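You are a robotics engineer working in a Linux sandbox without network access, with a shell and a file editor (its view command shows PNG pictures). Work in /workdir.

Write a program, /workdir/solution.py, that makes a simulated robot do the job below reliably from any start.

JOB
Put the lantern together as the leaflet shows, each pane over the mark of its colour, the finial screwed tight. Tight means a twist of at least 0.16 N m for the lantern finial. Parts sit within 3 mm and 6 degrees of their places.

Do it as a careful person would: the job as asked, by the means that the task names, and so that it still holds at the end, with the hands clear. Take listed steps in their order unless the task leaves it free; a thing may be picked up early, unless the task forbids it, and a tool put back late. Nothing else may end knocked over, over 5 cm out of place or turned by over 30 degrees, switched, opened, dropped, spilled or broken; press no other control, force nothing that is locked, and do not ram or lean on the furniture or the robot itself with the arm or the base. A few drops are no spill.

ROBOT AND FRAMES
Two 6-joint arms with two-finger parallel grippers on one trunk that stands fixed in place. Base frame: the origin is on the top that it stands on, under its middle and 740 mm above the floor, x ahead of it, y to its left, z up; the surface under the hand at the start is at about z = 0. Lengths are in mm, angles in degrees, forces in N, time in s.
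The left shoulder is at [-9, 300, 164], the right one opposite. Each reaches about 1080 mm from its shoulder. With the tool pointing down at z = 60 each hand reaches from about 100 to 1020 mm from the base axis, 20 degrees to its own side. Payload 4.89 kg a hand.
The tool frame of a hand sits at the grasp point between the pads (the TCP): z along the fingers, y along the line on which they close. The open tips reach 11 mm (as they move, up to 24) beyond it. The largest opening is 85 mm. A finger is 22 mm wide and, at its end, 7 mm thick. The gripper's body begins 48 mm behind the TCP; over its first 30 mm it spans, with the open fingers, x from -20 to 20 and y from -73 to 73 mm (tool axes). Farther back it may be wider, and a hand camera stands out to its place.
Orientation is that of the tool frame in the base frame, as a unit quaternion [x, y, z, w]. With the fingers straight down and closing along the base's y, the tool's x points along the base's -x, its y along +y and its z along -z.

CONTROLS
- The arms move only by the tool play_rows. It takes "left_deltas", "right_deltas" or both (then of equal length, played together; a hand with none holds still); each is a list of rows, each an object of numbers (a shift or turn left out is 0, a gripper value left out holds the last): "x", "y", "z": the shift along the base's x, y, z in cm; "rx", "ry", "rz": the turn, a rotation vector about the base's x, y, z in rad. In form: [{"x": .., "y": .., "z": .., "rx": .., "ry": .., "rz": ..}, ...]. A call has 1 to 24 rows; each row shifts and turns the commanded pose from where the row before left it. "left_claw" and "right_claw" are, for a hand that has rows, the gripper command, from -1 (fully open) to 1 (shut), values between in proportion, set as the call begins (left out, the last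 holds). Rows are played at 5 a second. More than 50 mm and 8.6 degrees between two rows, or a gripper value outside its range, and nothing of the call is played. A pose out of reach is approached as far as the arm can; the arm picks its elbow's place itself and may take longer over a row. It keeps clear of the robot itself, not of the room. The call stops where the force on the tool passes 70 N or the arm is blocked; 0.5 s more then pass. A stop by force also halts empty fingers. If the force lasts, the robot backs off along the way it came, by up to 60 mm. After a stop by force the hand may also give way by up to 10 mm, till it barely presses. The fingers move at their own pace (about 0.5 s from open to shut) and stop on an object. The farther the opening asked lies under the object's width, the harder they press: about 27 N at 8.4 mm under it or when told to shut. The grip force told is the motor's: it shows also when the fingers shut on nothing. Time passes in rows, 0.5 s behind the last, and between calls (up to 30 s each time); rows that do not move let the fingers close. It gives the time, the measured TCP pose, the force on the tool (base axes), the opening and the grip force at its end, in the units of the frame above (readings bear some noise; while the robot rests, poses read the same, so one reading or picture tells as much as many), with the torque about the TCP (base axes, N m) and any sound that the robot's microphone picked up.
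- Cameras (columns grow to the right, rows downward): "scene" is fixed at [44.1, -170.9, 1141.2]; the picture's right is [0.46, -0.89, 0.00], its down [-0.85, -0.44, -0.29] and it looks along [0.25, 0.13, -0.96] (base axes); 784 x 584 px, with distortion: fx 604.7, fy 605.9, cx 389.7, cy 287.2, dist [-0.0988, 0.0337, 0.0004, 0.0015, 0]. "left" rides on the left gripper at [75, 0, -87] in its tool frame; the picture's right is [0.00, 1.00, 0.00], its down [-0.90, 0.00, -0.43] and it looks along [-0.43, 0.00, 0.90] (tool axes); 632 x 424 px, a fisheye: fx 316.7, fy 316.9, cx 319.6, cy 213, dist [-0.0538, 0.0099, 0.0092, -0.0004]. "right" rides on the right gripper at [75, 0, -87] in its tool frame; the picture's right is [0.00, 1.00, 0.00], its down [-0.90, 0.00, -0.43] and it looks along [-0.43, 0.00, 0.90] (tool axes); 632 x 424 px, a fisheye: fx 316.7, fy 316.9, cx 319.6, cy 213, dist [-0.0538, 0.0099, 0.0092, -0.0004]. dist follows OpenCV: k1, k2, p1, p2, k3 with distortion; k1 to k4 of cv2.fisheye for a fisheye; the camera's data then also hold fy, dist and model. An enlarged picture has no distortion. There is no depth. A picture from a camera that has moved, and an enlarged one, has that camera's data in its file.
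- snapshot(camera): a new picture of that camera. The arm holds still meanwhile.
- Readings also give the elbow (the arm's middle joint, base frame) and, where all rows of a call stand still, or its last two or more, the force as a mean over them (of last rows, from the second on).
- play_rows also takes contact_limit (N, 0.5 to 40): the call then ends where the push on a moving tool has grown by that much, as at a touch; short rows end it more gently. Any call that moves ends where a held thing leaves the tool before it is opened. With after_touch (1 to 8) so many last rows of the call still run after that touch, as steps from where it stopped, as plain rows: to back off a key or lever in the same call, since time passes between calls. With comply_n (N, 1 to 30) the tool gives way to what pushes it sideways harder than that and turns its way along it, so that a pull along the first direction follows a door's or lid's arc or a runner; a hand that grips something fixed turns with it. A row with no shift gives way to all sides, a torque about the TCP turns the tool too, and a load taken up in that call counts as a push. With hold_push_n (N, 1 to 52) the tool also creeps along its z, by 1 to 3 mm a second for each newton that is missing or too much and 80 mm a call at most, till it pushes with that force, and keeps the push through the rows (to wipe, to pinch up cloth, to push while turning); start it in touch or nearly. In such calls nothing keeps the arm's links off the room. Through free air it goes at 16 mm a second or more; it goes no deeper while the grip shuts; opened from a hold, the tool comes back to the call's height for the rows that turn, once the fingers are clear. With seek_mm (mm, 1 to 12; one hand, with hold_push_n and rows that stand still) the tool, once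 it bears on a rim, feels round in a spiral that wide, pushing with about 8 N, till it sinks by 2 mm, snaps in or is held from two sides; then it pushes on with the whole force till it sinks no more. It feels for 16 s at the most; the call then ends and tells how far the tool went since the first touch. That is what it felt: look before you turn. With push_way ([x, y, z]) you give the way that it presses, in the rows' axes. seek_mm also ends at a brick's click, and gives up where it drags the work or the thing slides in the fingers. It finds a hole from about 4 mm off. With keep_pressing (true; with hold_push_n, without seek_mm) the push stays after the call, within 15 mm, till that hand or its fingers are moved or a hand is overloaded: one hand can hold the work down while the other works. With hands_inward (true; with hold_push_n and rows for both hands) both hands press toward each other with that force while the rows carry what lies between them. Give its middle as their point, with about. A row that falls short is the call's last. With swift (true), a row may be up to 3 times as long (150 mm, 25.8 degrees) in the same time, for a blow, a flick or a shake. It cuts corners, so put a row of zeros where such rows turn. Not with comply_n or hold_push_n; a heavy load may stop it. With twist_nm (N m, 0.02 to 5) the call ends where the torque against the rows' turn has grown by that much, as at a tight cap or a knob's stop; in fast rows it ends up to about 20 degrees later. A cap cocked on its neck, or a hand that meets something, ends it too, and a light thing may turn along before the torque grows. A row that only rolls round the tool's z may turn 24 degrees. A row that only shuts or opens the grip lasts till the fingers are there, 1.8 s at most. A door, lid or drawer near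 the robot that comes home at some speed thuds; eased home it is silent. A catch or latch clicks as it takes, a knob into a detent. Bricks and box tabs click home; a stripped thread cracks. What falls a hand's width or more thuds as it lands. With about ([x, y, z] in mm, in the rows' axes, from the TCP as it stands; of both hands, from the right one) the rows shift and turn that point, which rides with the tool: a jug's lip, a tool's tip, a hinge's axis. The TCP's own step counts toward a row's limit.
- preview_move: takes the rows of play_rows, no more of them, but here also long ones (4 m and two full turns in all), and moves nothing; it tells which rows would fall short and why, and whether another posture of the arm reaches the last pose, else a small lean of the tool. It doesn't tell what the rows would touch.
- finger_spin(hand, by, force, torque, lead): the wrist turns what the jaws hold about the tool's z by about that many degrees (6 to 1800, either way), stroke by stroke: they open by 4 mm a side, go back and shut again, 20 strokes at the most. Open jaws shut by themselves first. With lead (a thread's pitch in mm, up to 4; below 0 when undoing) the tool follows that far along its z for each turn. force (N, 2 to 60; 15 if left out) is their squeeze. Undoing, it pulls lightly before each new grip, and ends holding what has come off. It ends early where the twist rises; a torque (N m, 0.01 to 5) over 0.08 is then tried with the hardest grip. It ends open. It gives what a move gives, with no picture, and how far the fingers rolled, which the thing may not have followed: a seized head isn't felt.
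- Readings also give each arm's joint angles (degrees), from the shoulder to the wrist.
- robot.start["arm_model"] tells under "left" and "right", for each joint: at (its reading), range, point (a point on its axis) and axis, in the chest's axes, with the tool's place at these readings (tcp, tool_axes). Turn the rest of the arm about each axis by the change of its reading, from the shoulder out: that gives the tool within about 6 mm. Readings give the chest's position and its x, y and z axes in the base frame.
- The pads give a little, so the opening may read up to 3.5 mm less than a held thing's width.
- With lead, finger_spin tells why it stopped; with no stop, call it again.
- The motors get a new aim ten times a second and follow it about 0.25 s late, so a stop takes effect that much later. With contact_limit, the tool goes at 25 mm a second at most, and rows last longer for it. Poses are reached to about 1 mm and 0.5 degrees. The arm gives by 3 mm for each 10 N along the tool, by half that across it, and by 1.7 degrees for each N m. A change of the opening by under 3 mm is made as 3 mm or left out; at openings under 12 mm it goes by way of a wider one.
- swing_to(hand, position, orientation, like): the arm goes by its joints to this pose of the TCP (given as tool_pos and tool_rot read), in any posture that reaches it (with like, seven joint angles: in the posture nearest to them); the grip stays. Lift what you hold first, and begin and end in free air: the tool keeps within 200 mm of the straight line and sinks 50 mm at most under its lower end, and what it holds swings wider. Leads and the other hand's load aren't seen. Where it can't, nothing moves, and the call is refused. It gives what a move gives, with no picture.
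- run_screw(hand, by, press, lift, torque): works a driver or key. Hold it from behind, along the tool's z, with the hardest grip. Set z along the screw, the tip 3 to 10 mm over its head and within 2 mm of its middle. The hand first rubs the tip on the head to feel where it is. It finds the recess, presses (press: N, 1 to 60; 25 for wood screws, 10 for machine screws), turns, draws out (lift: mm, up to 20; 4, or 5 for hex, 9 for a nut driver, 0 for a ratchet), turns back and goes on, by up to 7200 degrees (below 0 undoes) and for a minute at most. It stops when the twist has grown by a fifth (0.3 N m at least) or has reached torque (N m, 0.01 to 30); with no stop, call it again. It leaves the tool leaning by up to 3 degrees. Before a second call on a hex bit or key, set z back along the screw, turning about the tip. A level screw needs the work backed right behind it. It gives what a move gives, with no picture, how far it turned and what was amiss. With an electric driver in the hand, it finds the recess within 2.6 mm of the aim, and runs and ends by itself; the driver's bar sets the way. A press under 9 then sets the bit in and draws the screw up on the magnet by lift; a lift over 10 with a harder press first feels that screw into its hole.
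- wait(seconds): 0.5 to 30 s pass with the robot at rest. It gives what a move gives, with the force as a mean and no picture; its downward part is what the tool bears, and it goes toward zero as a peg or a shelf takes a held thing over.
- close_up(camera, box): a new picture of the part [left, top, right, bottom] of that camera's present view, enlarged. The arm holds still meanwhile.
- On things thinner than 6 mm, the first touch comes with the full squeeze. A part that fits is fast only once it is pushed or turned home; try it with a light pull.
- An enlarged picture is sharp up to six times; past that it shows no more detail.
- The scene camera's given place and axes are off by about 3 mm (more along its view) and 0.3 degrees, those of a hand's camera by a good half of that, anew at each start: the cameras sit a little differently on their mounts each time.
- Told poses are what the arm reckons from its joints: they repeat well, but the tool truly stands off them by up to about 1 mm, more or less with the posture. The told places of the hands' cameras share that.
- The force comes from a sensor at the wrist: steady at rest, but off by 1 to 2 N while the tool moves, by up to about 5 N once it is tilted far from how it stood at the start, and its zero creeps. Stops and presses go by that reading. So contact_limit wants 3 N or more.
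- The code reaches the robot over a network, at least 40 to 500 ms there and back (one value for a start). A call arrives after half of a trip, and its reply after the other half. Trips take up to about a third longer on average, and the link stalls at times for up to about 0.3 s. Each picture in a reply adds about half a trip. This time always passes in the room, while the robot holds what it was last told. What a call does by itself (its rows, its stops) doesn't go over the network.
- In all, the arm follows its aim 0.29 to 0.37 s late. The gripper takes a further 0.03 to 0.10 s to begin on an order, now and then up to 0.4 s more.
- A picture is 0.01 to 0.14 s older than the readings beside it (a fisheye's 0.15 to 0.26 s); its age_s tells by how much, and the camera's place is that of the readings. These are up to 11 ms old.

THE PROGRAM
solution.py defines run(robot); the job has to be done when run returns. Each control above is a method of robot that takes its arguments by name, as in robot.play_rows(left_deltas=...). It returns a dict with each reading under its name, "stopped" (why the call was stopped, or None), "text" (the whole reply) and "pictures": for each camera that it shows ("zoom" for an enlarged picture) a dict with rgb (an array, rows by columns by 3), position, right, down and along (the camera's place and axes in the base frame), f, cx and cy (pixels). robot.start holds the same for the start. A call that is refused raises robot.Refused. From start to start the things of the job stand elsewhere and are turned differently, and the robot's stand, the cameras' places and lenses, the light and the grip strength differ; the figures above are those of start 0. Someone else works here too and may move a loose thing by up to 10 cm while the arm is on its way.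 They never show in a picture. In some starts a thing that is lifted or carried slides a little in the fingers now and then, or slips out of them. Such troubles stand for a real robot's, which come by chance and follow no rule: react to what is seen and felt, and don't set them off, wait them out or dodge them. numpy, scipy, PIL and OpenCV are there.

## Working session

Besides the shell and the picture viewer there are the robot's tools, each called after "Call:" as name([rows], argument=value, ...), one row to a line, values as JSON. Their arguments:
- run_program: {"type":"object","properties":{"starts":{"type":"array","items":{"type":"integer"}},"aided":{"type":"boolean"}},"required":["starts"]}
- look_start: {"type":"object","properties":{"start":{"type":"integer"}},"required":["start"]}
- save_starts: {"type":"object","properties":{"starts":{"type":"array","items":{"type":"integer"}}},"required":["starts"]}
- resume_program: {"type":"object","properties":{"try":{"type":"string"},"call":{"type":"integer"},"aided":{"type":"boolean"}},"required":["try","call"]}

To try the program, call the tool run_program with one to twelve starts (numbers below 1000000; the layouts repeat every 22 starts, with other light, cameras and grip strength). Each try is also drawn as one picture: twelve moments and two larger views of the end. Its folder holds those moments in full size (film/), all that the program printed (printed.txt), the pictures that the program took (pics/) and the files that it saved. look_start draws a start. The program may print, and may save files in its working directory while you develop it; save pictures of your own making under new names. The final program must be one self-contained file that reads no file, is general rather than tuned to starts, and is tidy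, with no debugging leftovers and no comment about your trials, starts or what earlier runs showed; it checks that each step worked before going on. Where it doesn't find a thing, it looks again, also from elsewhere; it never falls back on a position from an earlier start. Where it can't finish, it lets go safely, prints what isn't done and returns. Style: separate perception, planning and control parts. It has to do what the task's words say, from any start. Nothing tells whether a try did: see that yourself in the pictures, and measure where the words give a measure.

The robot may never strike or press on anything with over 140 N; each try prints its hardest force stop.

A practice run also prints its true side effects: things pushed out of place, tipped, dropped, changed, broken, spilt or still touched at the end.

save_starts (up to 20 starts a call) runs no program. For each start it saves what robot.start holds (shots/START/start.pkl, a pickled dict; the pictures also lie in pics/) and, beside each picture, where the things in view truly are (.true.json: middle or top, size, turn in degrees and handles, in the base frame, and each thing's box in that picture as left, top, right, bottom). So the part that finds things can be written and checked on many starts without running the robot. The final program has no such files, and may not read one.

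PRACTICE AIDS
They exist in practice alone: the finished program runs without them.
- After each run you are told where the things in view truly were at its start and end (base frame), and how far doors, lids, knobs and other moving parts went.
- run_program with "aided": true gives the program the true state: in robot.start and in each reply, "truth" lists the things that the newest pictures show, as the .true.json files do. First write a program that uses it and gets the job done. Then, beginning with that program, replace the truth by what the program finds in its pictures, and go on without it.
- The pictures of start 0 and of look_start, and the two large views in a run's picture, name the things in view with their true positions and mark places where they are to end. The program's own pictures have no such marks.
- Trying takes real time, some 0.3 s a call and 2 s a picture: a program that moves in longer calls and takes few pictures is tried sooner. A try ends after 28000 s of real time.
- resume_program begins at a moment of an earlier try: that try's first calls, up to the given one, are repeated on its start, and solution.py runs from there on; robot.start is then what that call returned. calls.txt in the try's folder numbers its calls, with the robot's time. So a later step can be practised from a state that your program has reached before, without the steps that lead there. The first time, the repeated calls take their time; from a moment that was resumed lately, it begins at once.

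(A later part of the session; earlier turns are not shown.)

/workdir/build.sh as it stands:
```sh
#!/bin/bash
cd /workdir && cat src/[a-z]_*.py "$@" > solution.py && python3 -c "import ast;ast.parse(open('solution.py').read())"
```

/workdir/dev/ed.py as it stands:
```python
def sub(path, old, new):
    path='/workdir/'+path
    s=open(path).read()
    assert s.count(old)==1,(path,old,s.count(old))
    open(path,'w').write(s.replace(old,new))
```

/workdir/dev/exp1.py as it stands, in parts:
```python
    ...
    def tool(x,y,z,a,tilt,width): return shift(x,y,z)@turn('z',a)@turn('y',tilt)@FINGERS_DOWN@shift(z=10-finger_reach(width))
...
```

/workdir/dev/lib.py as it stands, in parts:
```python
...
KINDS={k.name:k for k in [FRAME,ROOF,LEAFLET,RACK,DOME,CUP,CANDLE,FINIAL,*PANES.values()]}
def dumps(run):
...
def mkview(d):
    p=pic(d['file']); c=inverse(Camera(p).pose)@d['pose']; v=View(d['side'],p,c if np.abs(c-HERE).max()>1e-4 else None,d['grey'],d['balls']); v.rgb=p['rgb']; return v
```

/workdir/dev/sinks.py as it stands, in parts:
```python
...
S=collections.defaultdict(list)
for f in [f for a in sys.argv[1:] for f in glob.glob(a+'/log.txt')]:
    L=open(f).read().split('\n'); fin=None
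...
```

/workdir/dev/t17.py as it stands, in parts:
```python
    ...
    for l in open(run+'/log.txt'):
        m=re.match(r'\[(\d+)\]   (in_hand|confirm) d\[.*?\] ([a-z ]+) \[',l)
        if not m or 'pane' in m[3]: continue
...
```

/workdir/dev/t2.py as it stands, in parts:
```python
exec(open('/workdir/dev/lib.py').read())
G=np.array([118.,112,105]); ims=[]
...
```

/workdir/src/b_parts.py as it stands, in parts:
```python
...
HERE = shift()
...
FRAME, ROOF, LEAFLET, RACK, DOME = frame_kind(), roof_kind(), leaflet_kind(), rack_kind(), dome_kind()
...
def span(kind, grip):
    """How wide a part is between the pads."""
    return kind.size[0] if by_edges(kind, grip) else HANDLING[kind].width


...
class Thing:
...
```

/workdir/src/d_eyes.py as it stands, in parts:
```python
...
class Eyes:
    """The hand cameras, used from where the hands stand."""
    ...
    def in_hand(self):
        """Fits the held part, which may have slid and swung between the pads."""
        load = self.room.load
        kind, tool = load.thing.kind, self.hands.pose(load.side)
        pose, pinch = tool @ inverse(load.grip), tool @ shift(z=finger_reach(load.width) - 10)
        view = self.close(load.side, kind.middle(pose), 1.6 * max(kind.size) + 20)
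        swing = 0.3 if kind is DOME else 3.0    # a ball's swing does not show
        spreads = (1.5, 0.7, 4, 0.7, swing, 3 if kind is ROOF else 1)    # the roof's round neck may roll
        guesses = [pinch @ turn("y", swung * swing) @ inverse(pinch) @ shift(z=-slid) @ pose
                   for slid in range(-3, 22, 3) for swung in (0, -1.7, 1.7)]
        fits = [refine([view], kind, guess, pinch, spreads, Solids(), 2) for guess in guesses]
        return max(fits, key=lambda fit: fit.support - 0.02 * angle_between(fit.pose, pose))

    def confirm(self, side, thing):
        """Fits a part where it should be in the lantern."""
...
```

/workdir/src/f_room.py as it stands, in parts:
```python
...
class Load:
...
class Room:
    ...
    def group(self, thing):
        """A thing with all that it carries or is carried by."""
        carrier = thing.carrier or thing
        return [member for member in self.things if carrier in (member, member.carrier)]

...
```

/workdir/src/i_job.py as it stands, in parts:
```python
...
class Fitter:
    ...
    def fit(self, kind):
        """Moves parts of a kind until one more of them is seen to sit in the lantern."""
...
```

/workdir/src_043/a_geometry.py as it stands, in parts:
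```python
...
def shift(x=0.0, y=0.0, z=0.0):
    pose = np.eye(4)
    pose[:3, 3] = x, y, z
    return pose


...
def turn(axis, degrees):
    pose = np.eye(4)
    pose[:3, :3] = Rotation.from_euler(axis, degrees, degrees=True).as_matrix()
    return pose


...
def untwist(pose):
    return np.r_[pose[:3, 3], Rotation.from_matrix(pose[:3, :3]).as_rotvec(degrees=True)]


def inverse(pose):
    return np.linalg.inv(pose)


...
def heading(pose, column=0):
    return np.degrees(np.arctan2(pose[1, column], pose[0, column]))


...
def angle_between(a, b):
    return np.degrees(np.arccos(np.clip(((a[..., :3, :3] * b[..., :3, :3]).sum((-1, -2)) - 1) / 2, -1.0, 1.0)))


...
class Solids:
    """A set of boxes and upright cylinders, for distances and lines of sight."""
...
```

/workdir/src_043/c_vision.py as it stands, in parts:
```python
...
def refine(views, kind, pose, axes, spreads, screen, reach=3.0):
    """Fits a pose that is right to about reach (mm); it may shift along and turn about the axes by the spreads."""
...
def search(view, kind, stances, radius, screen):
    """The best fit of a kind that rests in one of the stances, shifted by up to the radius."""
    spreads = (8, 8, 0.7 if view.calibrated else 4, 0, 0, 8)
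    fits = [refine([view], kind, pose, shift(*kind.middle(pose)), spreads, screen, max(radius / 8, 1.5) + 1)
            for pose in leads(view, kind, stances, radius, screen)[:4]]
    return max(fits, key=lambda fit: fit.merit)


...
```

```bash
cd /workdir && python3 - <<'EOF'
exec(open('/workdir/dev/ed.py').read())
sub('src/d_eyes.py', '''        spreads = (1.5, 0.7, 4, 0.7, swing, 3 if kind is ROOF else 1)    # the roof's round neck may roll
        guesses = [pinch @ turn("y", swung * swing) @ inverse(pinch) @ shift(z=-slid) @ pose
                   for slid in range(-3, 22, 3) for swung in (0, -1.7, 1.7)]
        fits = [refine([view], kind, guess, pinch, spreads, Solids(), 2) for guess in guesses]
        return max(fits, key=lambda fit: fit.support - 0.02 * angle_between(fit.pose, pose))
''', '''        spreads = (1.5, 0.7, 4, 0.7, swing, 3 if kind is ROOF else 1)
        turned = [pinch @ turn("y", swung * swing) @ inverse(pinch) @ pose for swung in (0, -1.7, 1.7)]
        turned += [pose @ turn("z", rolled) for rolled in (-5, 5, -10, 10, -15, 15) if kind is ROOF]    # round neck
        fits = [refine([view], kind, shift(z=-slid) @ guess, pinch, spreads, Solids(), 2)
                for slid in range(-3, 22, 3) for guess in turned]
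        return max(fits, key=lambda fit: fit.support - 0.02 * angle_between(fit.pose, pose))
''')
EOF
cat > dev/t40.py <<'EOF'
exec(open('/workdir/dev/lib.py').read())
import re,types
for run in sys.argv[1:]:
    D=dumps(run); L=open(run+'/log.txt').read().splitlines()
    for l in L:
        if 'in_hand' not in l or ('roof' not in l and '-a' not in sys.argv): continue
        n=int(l[1:l.index(']')]); d=D[n]; v=mkview(d); side,name,grip,tool=d['load']; kind=KINDS[name]
        e=Eyes.__new__(Eyes); e.room=types.SimpleNamespace(load=Load(side,Thing(kind,HERE),grip,span(kind,grip))); e.hands=types.SimpleNamespace(pose=lambda s:tool); e.close=lambda *a:v
        t=time.time(); f=e.in_hand()
        print(run[-3:],n,'new',np.round(untwist(inverse(tool@inverse(grip))@f.pose),1),f's{f.support:.2f} {time.time()-t:.1f}s |',re.search(r'd\[.*?\]',l).group(0),re.search(r' s[\d.]+',l).group(0),re.search(r'err.*',l).group(0), np.round(f.middle,1), round(heading(f.pose),1))
EOF
python3 dev/t40.py runs/046_start3*
```

```text
374 287 new [-0.4  0.1 -0.2 -0.2 -0.2 -0.5] s0.80 0.9s | d[-0.4, 0.1, -0.2, -0.2, -0.2, -0.4]  s0.80 err[-0.7, -0.2, -0.4] T(yaw148 tilt0) [325.3 -90.2 237.6] 57.7
375 344 new [ 0.2  0.2 -7.4 -0.  -0.4  9.3] s0.83 0.9s | d[-0.3, 0.2, -9.1, 0.0, 0.5, 1.4]  s0.32 err[0.0, 0.6, -2.0] T(yaw103 tilt0) [185.8 -96.8 230.7] 57.7
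375 349 new [-0.4  0.5 -7.3  0.1 -0.2  9.2] s0.82 0.9s | d[-0.1, 0.7, -9.0, 0.2, 0.1, -0.6]  s0.28 err[0.2, 1.4, -2.5] T(yaw103 tilt0) [187.8 -95.2 176.1] 58.1
375 374 new [-0.4  0.4 -7.   0.1 -0.   9.5] s0.83 0.9s | d[-1.6, 0.2, -5.1, 0.0, 1.3, 2.6]  s0.32 err[-0.3, 0.9, 1.1] T(yaw103 tilt0) [188.5 -94.1 176.2] 58.4
375 399 new [-0.5  0.5 -7.2  0.2 -0.1  9.6] s0.83 0.8s | d[0.0, 0.3, -9.1, 0.0, 0.3, 1.3]  s0.30 err[0.4, 0.7, -2.8] T(yaw103 tilt0) [187.9 -91.9 176.2] 58.1
375 402 new [-1.5  1.1 -7.3  0.3 -0.   9.6] s0.80 0.9s | d[-0.4, 0.2, -6.9, 0.0, 0.0, 0.3]  s0.22 err[0.2, 0.2, -0.6] T(yaw55 tilt0) [389.1 360.8 196. ] 9.7
375 440 new [ 0.8 -0.5 -6.2 -0.1 -0.5  3. ] s0.80 0.9s | d[0.8, -0.5, -6.2, -0.1, -0.5, 3.0]  s0.80 err[-1.0, -0.6, 0.1] T(yaw52 tilt0) [187.  -95.6 232.1] -83.4
376 288 new [-0.1 -0.  -1.  -0.1 -0.3  0.3] s0.82 0.8s | d[-0.1, -0.0, -1.0, -0.1, -0.3, 0.3]  s0.82 err[-1.8, -0.0, -1.1] T(yaw-8 tilt0) [ 284.2 -202.   236.9] 36.5
377 303 new [ 0.7  0.  -0.5  0.  -0.2 -0.2] s0.80 0.8s | d[0.7, 0.0, -0.5, 0.0, -0.2, -0.2]  s0.80 err[0.0, -0.4, -0.2] T(yaw-176 tilt0) [405.    5.6 236.8] -41.3
378 318 new [-0.3  0.4 -0.7 -0.1 -0.2  0.2] s0.83 0.8s | d[-0.3, 0.4, -0.7, -0.1, -0.2, 0.2]  s0.83 err[-0.6, 0.9, -0.2] T(yaw103 tilt0) [ 303.4 -138.1  236.8] 58.5
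379 370 new [-1.1  0.5 -5.4  0.1  0.4  1. ] s0.83 0.8s | d[-1.1, 0.5, -5.5, 0.1, 0.4, 0.9]  s0.82 err[0.3, 0.0, -1.0] T(yaw-48 tilt0) [285.3  87.  232. ] -48.3
380 271 new [ 0.4 -0.2 -0.1  0.1 -0.5 -0.4] s0.82 0.9s | d[0.4, -0.2, -0.1, 0.1, -0.5, -0.4]  s0.82 err[-0.7, -0.5, -0.6] T(yaw6 tilt0) [312.3 197.5 237.4] -38.8
381 337 new [-0.9  0.4 -0.6  0.1 -0.5 -0.1] s0.81 0.9s | d[-0.9, 0.4, -0.6, 0.1, -0.5, -0.1]  s0.81 err[-0.7, 1.6, -0.7] T(yaw-41 tilt0) [243.3 175.6 236.3] -41.0
382 305 new [ 0.5  0.3 -0.6  0.3 -0.4  0.3] s0.82 1.0s | d[0.5, 0.3, -0.6, 0.3, -0.4, 0.3]  s0.82 err[-0.4, 0.6, -0.3] T(yaw128 tilt1) [279.6 -78.4 236.7] -52.3
383 404 new [-0.5 -0.3 -0.6 -0.2 -0.2  0.1] s0.79 1.1s | d[-0.5, -0.3, -0.6, -0.2, -0.2, 0.1]  s0.79 err[-0.3, 0.3, -1.1] T(yaw-98 tilt0) [ 343.7 -116.7  236.9] -53.2
384 325 new [-0.4 -0.3 -3.7 -0.  -0.3  0.7] s0.79 1.2s | d[-0.4, -0.3, -3.7, -0.0, -0.3, 0.7]  s0.79 err[-1.5, 0.7, -0.0] T(yaw-117 tilt0) [236.5 177.7 234. ] -72.3
385 313 new [ 0.7 -0.5 -4.7  0.  -0.2 -0.9] s0.81 1.0s | d[0.7, -0.5, -4.7, 0.0, -0.2, -0.9]  s0.81 err[0.3, -0.0, 0.0] T(yaw-172 tilt0) [344.3   4.  233. ] 8.2
```

```bash
cd /workdir && ./build.sh dev/log.py && awk 'length>120' src/*.py; df -h /workdir | tail -1
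```

```text
/dev/vda        252G  4.7G   77G   6% /
```

Call:
run_program(starts=[386,387,388,389,390,391,392,393,394,395,397,403], aided=true)

```text
start 386: the program ran to its end; ended at 1174 s after 350 calls; force stops 0; side effects: none; picture: runs/047_start386/film.png
truly, at the start (base frame, mm): lantern frame middle [235.0, -156.0, 58.0], turned 13.0 degrees; lantern pane middle [279.0, -352.0, 58.0], turned 37.0 degrees; lantern pane middle [136.0, 53.0, 58.0], turned 20.0 degrees; lantern roof middle [270.0, 374.0, 61.0], turned -117.0 degrees; lantern pane middle [152.0, 8.0, 58.0], turned 20.0 degrees; lantern pane middle [250.0, -314.0, 58.0], turned 37.0 degrees; lantern candle middle [75.0, -671.0, 36.0], turned 6.0 degrees; lantern pane middle [119.0, 98.0, 58.0], turned 20.0 degrees; lantern pane middle [308.0, -391.0, 58.0], turned 37.0 degrees; lantern pane middle [103.0, 143.0, 58.0], turned 20.0 degrees; candle cup middle [496.0, -605.0, 15.0], turned -154.0 degrees; lantern dome middle [412.0, -527.0, 17.0], turned -66.0 degrees; lantern pane middle [337.0, -429.0, 58.0], turned 37.0 degrees; lantern finial middle [144.0, -582.0, 13.0], turned -28.0 degrees; leaflet middle [509.0, -173.0, 133.0], turned -84.0 degrees; pane holder middle [293.0, -371.0, 14.0], turned -53.0 degrees
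truly, at the end (base frame, mm): lantern frame middle [234.0, -156.0, 58.0], turned 13.0 degrees; lantern pane middle [249.0, -216.0, 70.0], turned 13.0 degrees; lantern pane middle [267.0, -104.0, 70.0], turned -32.0 degrees; lantern roof middle [235.0, -156.0, 168.0], turned -122.0 degrees; lantern pane middle [221.0, -95.0, 70.0], turned 13.0 degrees; lantern pane middle [287.0, -189.0, 70.0], turned 58.0 degrees; lantern pane middle [294.0, -143.0, 70.0], turned -77.0 degrees; lantern pane middle [202.0, -208.0, 70.0], turned -33.0 degrees; lantern pane middle [182.0, -122.0, 70.0], turned 58.0 degrees; candle cup middle [234.0, -156.0, 39.0], turned -35.0 degrees; lantern dome middle [234.0, -156.0, 199.0], turned 8.0 degrees; lantern pane middle [174.0, -169.0, 70.0], turned 103.0 degrees; lantern finial middle [235.0, -156.0, 235.0], turned -42.0 degrees; leaflet middle [509.0, -173.0, 133.0], turned -84.0 degrees; pane holder middle [293.0, -371.0, 14.0], turned -53.0 degrees

start 387: the program ran to its end; ended at 1332 s after 379 calls; force stops 0; side effects: none; picture: runs/047_start387/film.png
truly, at the start (base frame, mm): lantern frame middle [257.0, 118.0, 58.0], turned 95.0 degrees; lantern pane middle [230.0, -68.0, 58.0], turned 0.0 degrees; lantern pane middle [302.0, 337.0, 58.0], turned -17.0 degrees; lantern roof middle [300.0, 623.0, 61.0], turned -24.0 degrees; lantern pane middle [288.0, 291.0, 58.0], turned -17.0 degrees; lantern pane middle [231.0, -20.0, 58.0], turned 0.0 degrees; lantern candle middle [373.0, -247.0, 36.0], turned 125.0 degrees; lantern pane middle [316.0, 383.0, 58.0], turned -17.0 degrees; lantern pane middle [230.0, -116.0, 58.0], turned 0.0 degrees; lantern pane middle [331.0, 428.0, 58.0], turned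 -17.0 degrees; candle cup middle [175.0, -337.0, 15.0], turned 118.0 degrees; lantern dome middle [256.0, -236.0, 17.0], turned 96.0 degrees; lantern pane middle [230.0, -164.0, 58.0], turned 0.0 degrees; lantern finial middle [75.0, -161.0, 13.0], turned 122.0 degrees; leaflet middle [518.0, 67.0, 133.0], turned -85.0 degrees; pane holder middle [309.0, 360.0, 14.0], turned -107.0 degrees
truly, at the end (base frame, mm): lantern frame middle [257.0, 117.0, 58.0], turned 94.0 degrees; lantern pane middle [318.0, 121.0, 70.0], turned -86.0 degrees; lantern pane middle [209.0, 157.0, 70.0], turned -131.0 degrees; lantern roof middle [257.0, 117.0, 168.0], turned -86.0 degrees; lantern pane middle [194.0, 112.0, 70.0], turned -86.0 degrees; lantern pane middle [216.0, 69.0, 70.0], turned -41.0 degrees; lantern candle middle [257.0, 117.0, 65.0], turned 150.0 degrees; lantern pane middle [261.0, 55.0, 70.0], turned 4.0 degrees; lantern pane middle [303.0, 76.0, 70.0], turned 49.0 degrees; lantern pane middle [297.0, 163.0, 70.0], turned -41.0 degrees; lantern dome middle [257.0, 117.0, 199.0], turned 96.0 degrees; lantern pane middle [252.0, 178.0, 70.0], turned 4.0 degrees; lantern finial middle [257.0, 117.0, 235.0], turned -55.0 degrees; pane holder middle [309.0, 360.0, 14.0], turned -107.0 degrees

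start 388: the program ran to its end; ended at 1272 s after 385 calls; force stops 0; side effects: none; picture: runs/047_start388/film.png
truly, at the start (base frame, mm): lantern frame middle [203.0, -9.0, 58.0], turned 1.0 degrees; lantern pane middle [222.0, -212.0, 58.0], turned -19.0 degrees; lantern pane middle [188.0, 168.0, 58.0], turned -22.0 degrees; lantern roof middle [328.0, 397.0, 61.0], turned -94.0 degrees; lantern pane middle [170.0, 124.0, 58.0], turned -22.0 degrees; lantern pane middle [238.0, -167.0, 58.0], turned -19.0 degrees; lantern candle middle [204.0, -411.0, 36.0], turned -81.0 degrees; lantern pane middle [206.0, 213.0, 58.0], turned -22.0 degrees; lantern pane middle [206.0, -257.0, 58.0], turned -19.0 degrees; lantern pane middle [224.0, 257.0, 58.0], turned -22.0 degrees; candle cup middle [337.0, -337.0, 15.0], turned 133.0 degrees; lantern dome middle [527.0, -378.0, 17.0], turned 96.0 degrees; lantern pane middle [190.0, -303.0, 58.0], turned -19.0 degrees; lantern finial middle [422.0, -150.0, 13.0], turned 55.0 degrees; leaflet middle [578.0, -85.0, 133.0], turned -86.0 degrees; pane holder middle [214.0, -235.0, 14.0], turned -109.0 degrees
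truly, at the end (base frame, mm): lantern frame middle [203.0, -9.0, 58.0], turned 1.0 degrees; lantern pane middle [205.0, -72.0, 70.0], turned 2.0 degrees; lantern pane middle [246.0, 36.0, 70.0], turned -43.0 degrees; lantern roof middle [203.0, -9.0, 168.0], turned -177.0 degrees; lantern pane middle [248.0, -53.0, 70.0], turned 46.0 degrees; lantern pane middle [265.0, -8.0, 70.0], turned 92.0 degrees; lantern pane middle [161.0, -54.0, 70.0], turned -44.0 degrees; lantern pane middle [158.0, 33.0, 70.0], turned 46.0 degrees; lantern dome middle [203.0, -9.0, 199.0], turned -169.0 degrees; lantern pane middle [140.0, -11.0, 70.0], turned -89.0 degrees; lantern finial middle [203.0, -9.0, 235.0], turned 99.0 degrees
roof: the fingers did not close on it
roof: the roof is not where it was

start 389: the program ran to its end; ended at 1435 s after 438 calls; force stops 0; side effects: none; picture: runs/047_start389/film.png
truly, at the start (base frame, mm): lantern frame middle [350.0, -89.0, 58.0], turned -61.0 degrees; lantern pane middle [221.0, -293.0, 58.0], turned 3.0 degrees; lantern pane middle [149.0, -14.0, 58.0], turned 3.0 degrees; lantern roof middle [252.0, 408.0, 61.0], turned -31.0 degrees; lantern pane middle [152.0, -61.0, 58.0], turned 3.0 degrees; lantern pane middle [218.0, -245.0, 58.0], turned 3.0 degrees; lantern candle middle [380.0, -341.0, 36.0], turned 100.0 degrees; lantern pane middle [147.0, 34.0, 58.0], turned 3.0 degrees; lantern pane middle [224.0, -341.0, 58.0], turned 3.0 degrees; lantern pane middle [144.0, 82.0, 58.0], turned 3.0 degrees; candle cup middle [302.0, -551.0, 15.0], turned 111.0 degrees; lantern dome middle [380.0, -253.0, 17.0], turned 11.0 degrees; lantern pane middle [227.0, -389.0, 58.0], turned 3.0 degrees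; lantern finial middle [350.0, -487.0, 13.0], turned 172.0 degrees; leaflet middle [584.0, -186.0, 133.0], turned -86.0 degrees; pane holder middle [222.0, -317.0, 14.0], turned -87.0 degrees
truly, at the end (base frame, mm): lantern frame middle [349.0, -88.0, 58.0], turned -62.0 degrees; lantern pane middle [294.0, -117.0, 70.0], turned 119.0 degrees; lantern pane middle [409.0, -107.0, 70.0], turned 73.0 degrees; lantern roof middle [349.0, -88.0, 168.0], turned -107.0 degrees; lantern pane middle [404.0, -60.0, 70.0], turned -61.0 degrees; lantern pane middle [330.0, -148.0, 70.0], turned 163.0 degrees; lantern candle middle [350.0, -89.0, 65.0], turned 143.0 degrees; lantern pane middle [319.0, -33.0, 70.0], turned 28.0 degrees; lantern pane middle [290.0, -70.0, 70.0], turned 73.0 degrees; lantern pane middle [367.0, -30.0, 70.0], turned -17.0 degrees; lantern dome middle [349.0, -89.0, 199.0], turned 50.0 degrees; lantern pane middle [378.0, -143.0, 70.0], turned 28.0 degrees; lantern finial middle [349.0, -88.0, 235.0], turned -20.0 degrees; leaflet middle [584.0, -186.0, 133.0], turned -86.0 degrees
roof: the fingers did not close on it
roof: the roof is not where it was
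finial: the finial is not where it was

start 390: the program ran to its end; ended at 1270 s after 360 calls; force stops 0; side effects: none; picture: runs/047_start390/film.png
truly, at the start (base frame, mm): lantern frame middle [223.0, 19.0, 58.0], turned -88.0 degrees; lantern pane middle [334.0, -149.0, 58.0], turned -1.0 degrees; lantern pane middle [384.0, 178.0, 58.0], turned -7.0 degrees; lantern roof middle [213.0, 364.0, 61.0], turned 73.0 degrees; lantern pane middle [378.0, 131.0, 58.0], turned -7.0 degrees; lantern pane middle [335.0, -101.0, 58.0], turned -1.0 degrees; lantern candle middle [150.0, -108.0, 36.0], turned 52.0 degrees; lantern pane middle [390.0, 226.0, 58.0], turned -7.0 degrees; lantern pane middle [333.0, -197.0, 58.0], turned -1.0 degrees; lantern pane middle [396.0, 274.0, 58.0], turned -7.0 degrees; candle cup middle [117.0, -257.0, 15.0], turned 72.0 degrees; lantern dome middle [323.0, -572.0, 17.0], turned -174.0 degrees; lantern pane middle [332.0, -245.0, 58.0], turned -1.0 degrees; lantern finial middle [306.0, -427.0, 13.0], turned -59.0 degrees; leaflet middle [641.0, 28.0, 133.0], turned -86.0 degrees; pane holder middle [334.0, -173.0, 14.0], turned -91.0 degrees
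truly, at the end (base frame, mm): lantern frame middle [222.0, 17.0, 58.0], turned -88.0 degrees; lantern pane middle [159.0, 15.0, 70.0], turned 92.0 degrees; lantern pane middle [176.0, 58.0, 70.0], turned -133.0 degrees; lantern roof middle [222.0, 17.0, 168.0], turned 1.0 degrees; lantern pane middle [284.0, 19.0, 70.0], turned -87.0 degrees; lantern pane middle [181.0, -28.0, 70.0], turned -43.0 degrees; lantern candle middle [222.0, 16.0, 65.0], turned 85.0 degrees; lantern pane middle [219.0, 78.0, 70.0], turned 2.0 degrees; lantern pane middle [267.0, -24.0, 70.0], turned 47.0 degrees; lantern pane middle [264.0, 62.0, 70.0], turned -43.0 degrees; lantern dome middle [222.0, 16.0, 199.0], turned -94.0 degrees; lantern pane middle [225.0, -44.0, 70.0], turned 2.0 degrees; lantern finial middle [222.0, 17.0, 235.0], turned 176.0 degrees; pane holder middle [387.0, 202.0, 14.0], turned -97.0 degrees

start 391: the program ran to its end; ended at 1362 s after 409 calls; force stops 0; side effects: none; picture: runs/047_start391/film.png
truly, at the start (base frame, mm): lantern frame middle [356.0, 42.0, 58.0], turned -104.0 degrees; lantern pane middle [169.0, -168.0, 58.0], turned 33.0 degrees; lantern pane middle [267.0, 260.0, 58.0], turned -20.0 degrees; lantern roof middle [360.0, 551.0, 61.0], turned -178.0 degrees; lantern pane middle [251.0, 215.0, 58.0], turned -20.0 degrees; lantern pane middle [143.0, -128.0, 58.0], turned 33.0 degrees; lantern candle middle [327.0, -257.0, 36.0], turned -23.0 degrees; lantern pane middle [283.0, 305.0, 58.0], turned -20.0 degrees; lantern pane middle [195.0, -209.0, 58.0], turned 33.0 degrees; lantern pane middle [299.0, 350.0, 58.0], turned -20.0 degrees; candle cup middle [196.0, -355.0, 15.0], turned 158.0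 degrees; lantern dome middle [355.0, -461.0, 17.0], turned 172.0 degrees; lantern pane middle [221.0, -249.0, 58.0], turned 33.0 degrees; lantern finial middle [334.0, -345.0, 13.0], turned -37.0 degrees; leaflet middle [574.0, -59.0, 133.0], turned -92.0 degrees
truly, at the end (base frame, mm): lantern frame middle [356.0, 42.0, 58.0], turned -104.0 degrees; lantern pane middle [296.0, 58.0, 70.0], turned 76.0 degrees; lantern pane middle [389.0, -10.0, 70.0], turned 31.0 degrees; lantern roof middle [356.0, 42.0, 168.0], turned 121.0 degrees; lantern pane middle [416.0, 27.0, 70.0], turned -104.0 degrees; lantern pane middle [408.0, 75.0, 70.0], turned 121.0 degrees; lantern candle middle [357.0, 42.0, 65.0], turned 9.0 degrees; lantern pane middle [342.0, -18.0, 70.0], turned 166.0 degrees; lantern pane middle [324.0, 96.0, 70.0], turned 31.0 degrees; lantern pane middle [303.0, 9.0, 70.0], turned -59.0 degrees; candle cup middle [356.0, 42.0, 39.0], turned 170.0 degrees; lantern dome middle [356.0, 42.0, 199.0], turned -122.0 degrees; lantern pane middle [371.0, 102.0, 70.0], turned 166.0 degrees; lantern finial middle [356.0, 42.0, 235.0], turned 160.0 degrees; pane holder middle [275.0, 283.0, 14.0], turned -110.0 degrees
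finial: it slipped out of the fingers

start 392: the program ran to its end; ended at 3430 s after 1119 calls; force stops 0; side effects: none; picture: runs/047_start392/film.png
truly, at the start (base frame, mm): lantern frame middle [324.0, -61.0, 58.0], turned 23.0 degrees; lantern pane middle [264.0, -255.0, 58.0], turned 8.0 degrees; lantern pane middle [369.0, 146.0, 58.0], turned -29.0 degrees; lantern roof middle [319.0, 423.0, 61.0], turned 76.0 degrees; lantern pane middle [346.0, 104.0, 58.0], turned -29.0 degrees; lantern pane middle [257.0, -208.0, 58.0], turned 8.0 degrees; lantern candle middle [279.0, -425.0, 36.0], turned -174.0 degrees; lantern pane middle [392.0, 188.0, 58.0], turned -29.0 degrees; lantern pane middle [270.0, -303.0, 58.0], turned 8.0 degrees; lantern pane middle [416.0, 230.0, 58.0], turned -29.0 degrees; candle cup middle [416.0, -220.0, 15.0], turned -97.0 degrees; lantern dome middle [232.0, -557.0, 17.0], turned -168.0 degrees; lantern pane middle [277.0, -350.0, 58.0], turned 8.0 degrees; lantern finial middle [117.0, -210.0, 13.0], turned 141.0 degrees; leaflet middle [596.0, -156.0, 133.0], turned -86.0 degrees; pane holder middle [267.0, -279.0, 14.0], turned -82.0 degrees
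truly, at the end (base frame, mm): lantern frame middle [324.0, -62.0, 58.0], turned 24.0 degrees; lantern pane middle [349.0, -119.0, 70.0], turned 24.0 degrees; lantern pane middle [347.0, -5.0, 70.0], turned -21.0 degrees; lantern roof middle [324.0, -62.0, 168.0], turned -21.0 degrees; lantern pane middle [381.0, -83.0, 70.0], turned 69.0 degrees; lantern pane middle [380.0, -37.0, 70.0], turned -66.0 degrees; lantern pane middle [302.0, -120.0, 70.0], turned -21.0 degrees; lantern dome middle [324.0, -62.0, 199.0], turned -128.0 degrees; lantern pane middle [267.0, -88.0, 70.0], turned -66.0 degrees; lantern finial middle [570.0, 199.0, 13.0], turned -30.0 degrees; leaflet middle [596.0, -156.0, 133.0], turned -86.0 degrees; pane holder middle [267.0, -279.0, 14.0], turned -82.0 degrees
yellow pane: it slipped out of the fingers
finial: it slipped out of the fingers
finial: it slipped out of the fingers
finial: it is not where it was
finial: it is not where it was
finial: it is not where it was
finial: it is not where it was
finial: it is not where it was
finial: it is not where it was
finial: it is not where it was
finial: it is not where it was
finial: it is not where it was
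Stopped: Stuck('the finial could not be fitted'). Not fitted: finial.

start 393: the program ran to its end; ended at 1147 s after 355 calls; force stops 0; side effects: none; picture: runs/047_start393/film.png
truly, at the start (base frame, mm): lantern frame middle [336.0, 207.0, 58.0], turned -109.0 degrees; lantern pane middle [173.0, -16.0, 58.0], turned -34.0 degrees; lantern pane middle [387.0, 399.0, 58.0], turned 37.0 degrees; lantern roof middle [220.0, 687.0, 61.0], turned -71.0 degrees; lantern pane middle [416.0, 360.0, 58.0], turned 37.0 degrees; lantern pane middle [200.0, 24.0, 58.0], turned -34.0 degrees; lantern candle middle [360.0, 22.0, 36.0], turned -94.0 degrees; lantern pane middle [359.0, 437.0, 58.0], turned 37.0 degrees; lantern pane middle [147.0, -56.0, 58.0], turned -34.0 degrees; lantern pane middle [330.0, 475.0, 58.0], turned 37.0 degrees; candle cup middle [375.0, -86.0, 15.0], turned 26.0 degrees; lantern dome middle [312.0, -192.0, 17.0], turned 53.0 degrees; lantern pane middle [120.0, -96.0, 58.0], turned -34.0 degrees; lantern finial middle [267.0, -297.0, 13.0], turned -33.0 degrees; leaflet middle [613.0, 167.0, 133.0], turned -84.0 degrees; pane holder middle [160.0, -36.0, 14.0], turned -124.0 degrees
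truly, at the end (base frame, mm): lantern frame middle [338.0, 208.0, 58.0], turned -108.0 degrees; lantern pane middle [309.0, 264.0, 70.0], turned 27.0 degrees; lantern roof middle [337.0, 208.0, 168.0], turned -153.0 degrees; lantern pane middle [278.0, 228.0, 70.0], turned 72.0 degrees; lantern candle middle [337.0, 209.0, 65.0], turned -77.0 degrees; lantern pane middle [318.0, 150.0, 70.0], turned -18.0 degrees; lantern pane middle [283.0, 180.0, 70.0], turned -63.0 degrees; candle cup middle [338.0, 209.0, 39.0], turned 55.0 degrees; lantern dome middle [337.0, 207.0, 199.0], turned 137.0 degrees; lantern pane middle [357.0, 268.0, 70.0], turned -18.0 degrees; lantern finial middle [337.0, 208.0, 235.0], turned 114.0 degrees; pane holder middle [373.0, 418.0, 14.0], turned -53.0 degrees; leaflet middle [613.0, 167.0, 133.0], turned -84.0 degrees

start 394: the program ran to its end; ended at 1167 s after 365 calls; force stops 0; side effects: none; picture: runs/047_start394/film.png
truly, at the start (base frame, mm): lantern frame middle [238.0, 114.0, 58.0], turned 76.0 degrees; lantern pane middle [307.0, -137.0, 58.0], turned 18.0 degrees; lantern pane middle [256.0, 328.0, 58.0], turned 14.0 degrees; lantern roof middle [311.0, 629.0, 61.0], turned -99.0 degrees; lantern pane middle [267.0, 281.0, 58.0], turned 14.0 degrees; lantern pane middle [292.0, -91.0, 58.0], turned 18.0 degrees; lantern candle middle [185.0, -287.0, 36.0], turned -93.0 degrees; lantern pane middle [245.0, 375.0, 58.0], turned 14.0 degrees; lantern pane middle [322.0, -182.0, 58.0], turned 18.0 degrees; lantern pane middle [233.0, 421.0, 58.0], turned 14.0 degrees; candle cup middle [106.0, -255.0, 15.0], turned -161.0 degrees; lantern dome middle [274.0, -377.0, 17.0], turned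 142.0 degrees; lantern pane middle [337.0, -228.0, 58.0], turned 18.0 degrees; lantern finial middle [450.0, -117.0, 13.0], turned 177.0 degrees; leaflet middle [625.0, 198.0, 133.0], turned -97.0 degrees; pane holder middle [250.0, 351.0, 14.0], turned -76.0 degrees
truly, at the end (base frame, mm): lantern frame middle [238.0, 115.0, 58.0], turned 76.0 degrees; lantern pane middle [298.0, 99.0, 70.0], turned 76.0 degrees; lantern pane middle [206.0, 168.0, 70.0], turned 31.0 degrees; lantern roof middle [238.0, 115.0, 168.0], turned 121.0 degrees; lantern pane middle [177.0, 131.0, 70.0], turned 76.0 degrees; lantern pane middle [185.0, 83.0, 70.0], turned 121.0 degrees; lantern candle middle [239.0, 114.0, 65.0], turned -30.0 degrees; lantern pane middle [253.0, 175.0, 70.0], turned -14.0 degrees; lantern pane middle [270.0, 61.0, 70.0], turned 31.0 degrees; lantern pane middle [291.0, 147.0, 70.0], turned -59.0 degrees; candle cup middle [238.0, 114.0, 39.0], turned -114.0 degrees; lantern dome middle [237.0, 115.0, 199.0], turned -160.0 degrees; lantern pane middle [223.0, 55.0, 70.0], turned -14.0 degrees; lantern finial middle [238.0, 115.0, 235.0], turned 111.0 degrees; leaflet middle [625.0, 198.0, 133.0], turned -97.0 degrees; pane holder middle [250.0, 351.0, 14.0], turned -76.0 degrees

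start 395: the program ran to its end; ended at 1570 s after 495 calls; force stops 0; side effects: none; picture: runs/047_start395/film.png
truly, at the start (base frame, mm): lantern frame middle [270.0, -104.0, 58.0], turned -145.0 degrees; lantern pane middle [299.0, -299.0, 58.0], turned -3.0 degrees; lantern pane middle [319.0, 131.0, 58.0], turned -8.0 degrees; lantern roof middle [230.0, 420.0, 61.0], turned -166.0 degrees; lantern pane middle [313.0, 83.0, 58.0], turned -8.0 degrees; lantern pane middle [302.0, -251.0, 58.0], turned -3.0 degrees; lantern candle middle [385.0, -318.0, 36.0], turned 23.0 degrees; lantern pane middle [325.0, 178.0, 58.0], turned -8.0 degrees; lantern pane middle [297.0, -347.0, 58.0], turned -3.0 degrees; lantern pane middle [332.0, 226.0, 58.0], turned -8.0 degrees; candle cup middle [205.0, -316.0, 15.0], turned 27.0 degrees; lantern dome middle [323.0, -615.0, 17.0], turned -71.0 degrees; lantern pane middle [294.0, -395.0, 58.0], turned -3.0 degrees; lantern finial middle [280.0, -471.0, 13.0], turned -6.0 degrees; leaflet middle [559.0, -208.0, 133.0], turned -83.0 degrees; pane holder middle [322.0, 155.0, 14.0], turned -98.0 degrees
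truly, at the end (base frame, mm): lantern frame middle [271.0, -105.0, 58.0], turned -145.0 degrees; lantern pane middle [305.0, -156.0, 70.0], turned 35.0 degrees; lantern pane middle [281.0, -44.0, 70.0], turned -10.0 degrees; lantern roof middle [270.0, -105.0, 168.0], turned 125.0 degrees; lantern pane middle [235.0, -54.0, 70.0], turned 35.0 degrees; lantern pane middle [332.0, -117.0, 70.0], turned 80.0 degrees; lantern candle middle [271.0, -106.0, 65.0], turned 63.0 degrees; lantern pane middle [221.0, -141.0, 70.0], turned -55.0 degrees; lantern pane middle [259.0, -166.0, 70.0], turned -10.0 degrees; lantern pane middle [210.0, -95.0, 70.0], turned 80.0 degrees; lantern dome middle [271.0, -106.0, 199.0], turned 25.0 degrees; lantern pane middle [321.0, -70.0, 70.0], turned 125.0 degrees; lantern finial middle [270.0, -105.0, 235.0], turned 132.0 degrees; leaflet middle [559.0, -208.0, 133.0], turned -83.0 degrees; pane holder middle [298.0, -323.0, 14.0], turned -93.0 degrees
green pane: it slipped out of the fingers
roof: the fingers did not close on it
roof: the roof is not where it was
roof: it slipped out of the fingers

start 397: the program ran to its end; ended at 1395 s after 437 calls; force stops 0; side effects: none; picture: runs/047_start397/film.png
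truly, at the start (base frame, mm): lantern frame middle [188.0, -96.0, 58.0], turned 95.0 degrees; lantern pane middle [202.0, -342.0, 58.0], turned -8.0 degrees; lantern pane middle [189.0, 106.0, 58.0], turned 3.0 degrees; lantern roof middle [272.0, 370.0, 61.0], turned 97.0 degrees; lantern pane middle [191.0, 58.0, 58.0], turned 3.0 degrees; lantern pane middle [208.0, -295.0, 58.0], turned -8.0 degrees; lantern candle middle [309.0, -133.0, 36.0], turned -14.0 degrees; lantern pane middle [186.0, 154.0, 58.0], turned 3.0 degrees; lantern pane middle [184.0, 202.0, 58.0], turned 3.0 degrees; candle cup middle [328.0, -290.0, 15.0], turned -146.0 degrees; lantern dome middle [38.0, -544.0, 17.0], turned 40.0 degrees; lantern finial middle [326.0, -610.0, 13.0], turned 41.0 degrees; leaflet middle [549.0, -13.0, 133.0], turned -102.0 degrees
truly, at the end (base frame, mm): lantern frame middle [188.0, -96.0, 58.0], turned 95.0 degrees; lantern pane middle [126.0, -100.0, 70.0], turned 95.0 degrees; lantern pane middle [141.0, -57.0, 70.0], turned 50.0 degrees; lantern roof middle [188.0, -96.0, 168.0], turned 49.0 degrees; lantern pane middle [249.0, -90.0, 70.0], turned -85.0 degrees; lantern candle middle [188.0, -96.0, 65.0], turned -41.0 degrees; lantern pane middle [184.0, -34.0, 70.0], turned 5.0 degrees; lantern pane middle [236.0, -135.0, 70.0], turned 50.0 degrees; lantern pane middle [228.0, -47.0, 70.0], turned -40.0 degrees; lantern dome middle [189.0, -96.0, 199.0], turned 120.0 degrees; lantern pane middle [193.0, -158.0, 70.0], turned 5.0 degrees; lantern finial middle [188.0, -96.0, 235.0], turned 38.0 degrees
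dome: it slipped out of the fingers

start 403: the program ran to its end; ended at 1948 s after 560 calls; force stops 0; side effects: none; picture: runs/047_start403/film.png
truly, at the start (base frame, mm): lantern frame middle [243.0, 174.0, 58.0], turned -86.0 degrees; lantern pane middle [280.0, 3.0, 58.0], turned -3.0 degrees; lantern pane middle [187.0, 360.0, 58.0], turned -16.0 degrees; lantern roof middle [193.0, 654.0, 61.0], turned 84.0 degrees; lantern pane middle [174.0, 313.0, 58.0], turned -16.0 degrees; lantern pane middle [282.0, 51.0, 58.0], turned -3.0 degrees; lantern candle middle [324.0, -238.0, 36.0], turned 141.0 degrees; lantern pane middle [200.0, 406.0, 58.0], turned -16.0 degrees; lantern pane middle [278.0, -45.0, 58.0], turned -3.0 degrees; lantern pane middle [213.0, 452.0, 58.0], turned -16.0 degrees; candle cup middle [489.0, -9.0, 15.0], turned -163.0 degrees; lantern dome middle [416.0, -206.0, 17.0], turned 170.0 degrees; lantern pane middle [275.0, -93.0, 58.0], turned -3.0 degrees; lantern finial middle [85.0, -2.0, 13.0], turned -136.0 degrees; pane holder middle [194.0, 383.0, 14.0], turned -106.0 degrees; pane holder middle [279.0, -21.0, 14.0], turned -93.0 degrees
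truly, at the end (base frame, mm): lantern frame middle [243.0, 174.0, 58.0], turned -86.0 degrees; lantern pane middle [306.0, 179.0, 70.0], turned -86.0 degrees; lantern pane middle [196.0, 213.0, 70.0], turned -131.0 degrees; lantern roof middle [243.0, 174.0, 168.0], turned 3.0 degrees; lantern pane middle [182.0, 169.0, 70.0], turned -86.0 degrees; lantern pane middle [203.0, 127.0, 70.0], turned -41.0 degrees; lantern candle middle [244.0, 173.0, 65.0], turned 147.0 degrees; lantern pane middle [238.0, 236.0, 70.0], turned -176.0 degrees; lantern pane middle [290.0, 134.0, 70.0], turned 49.0 degrees; lantern pane middle [284.0, 221.0, 70.0], turned -41.0 degrees; candle cup middle [243.0, 174.0, 39.0], turned -130.0 degrees; lantern dome middle [242.0, 174.0, 199.0], turned -69.0 degrees; lantern pane middle [248.0, 112.0, 70.0], turned 4.0 degrees; lantern finial middle [243.0, 174.0, 235.0], turned -36.0 degrees; leaflet middle [530.0, 323.0, 133.0], turned -93.0 degrees
green pane: it slipped out of the fingers
dome: it slipped out of the fingers
```

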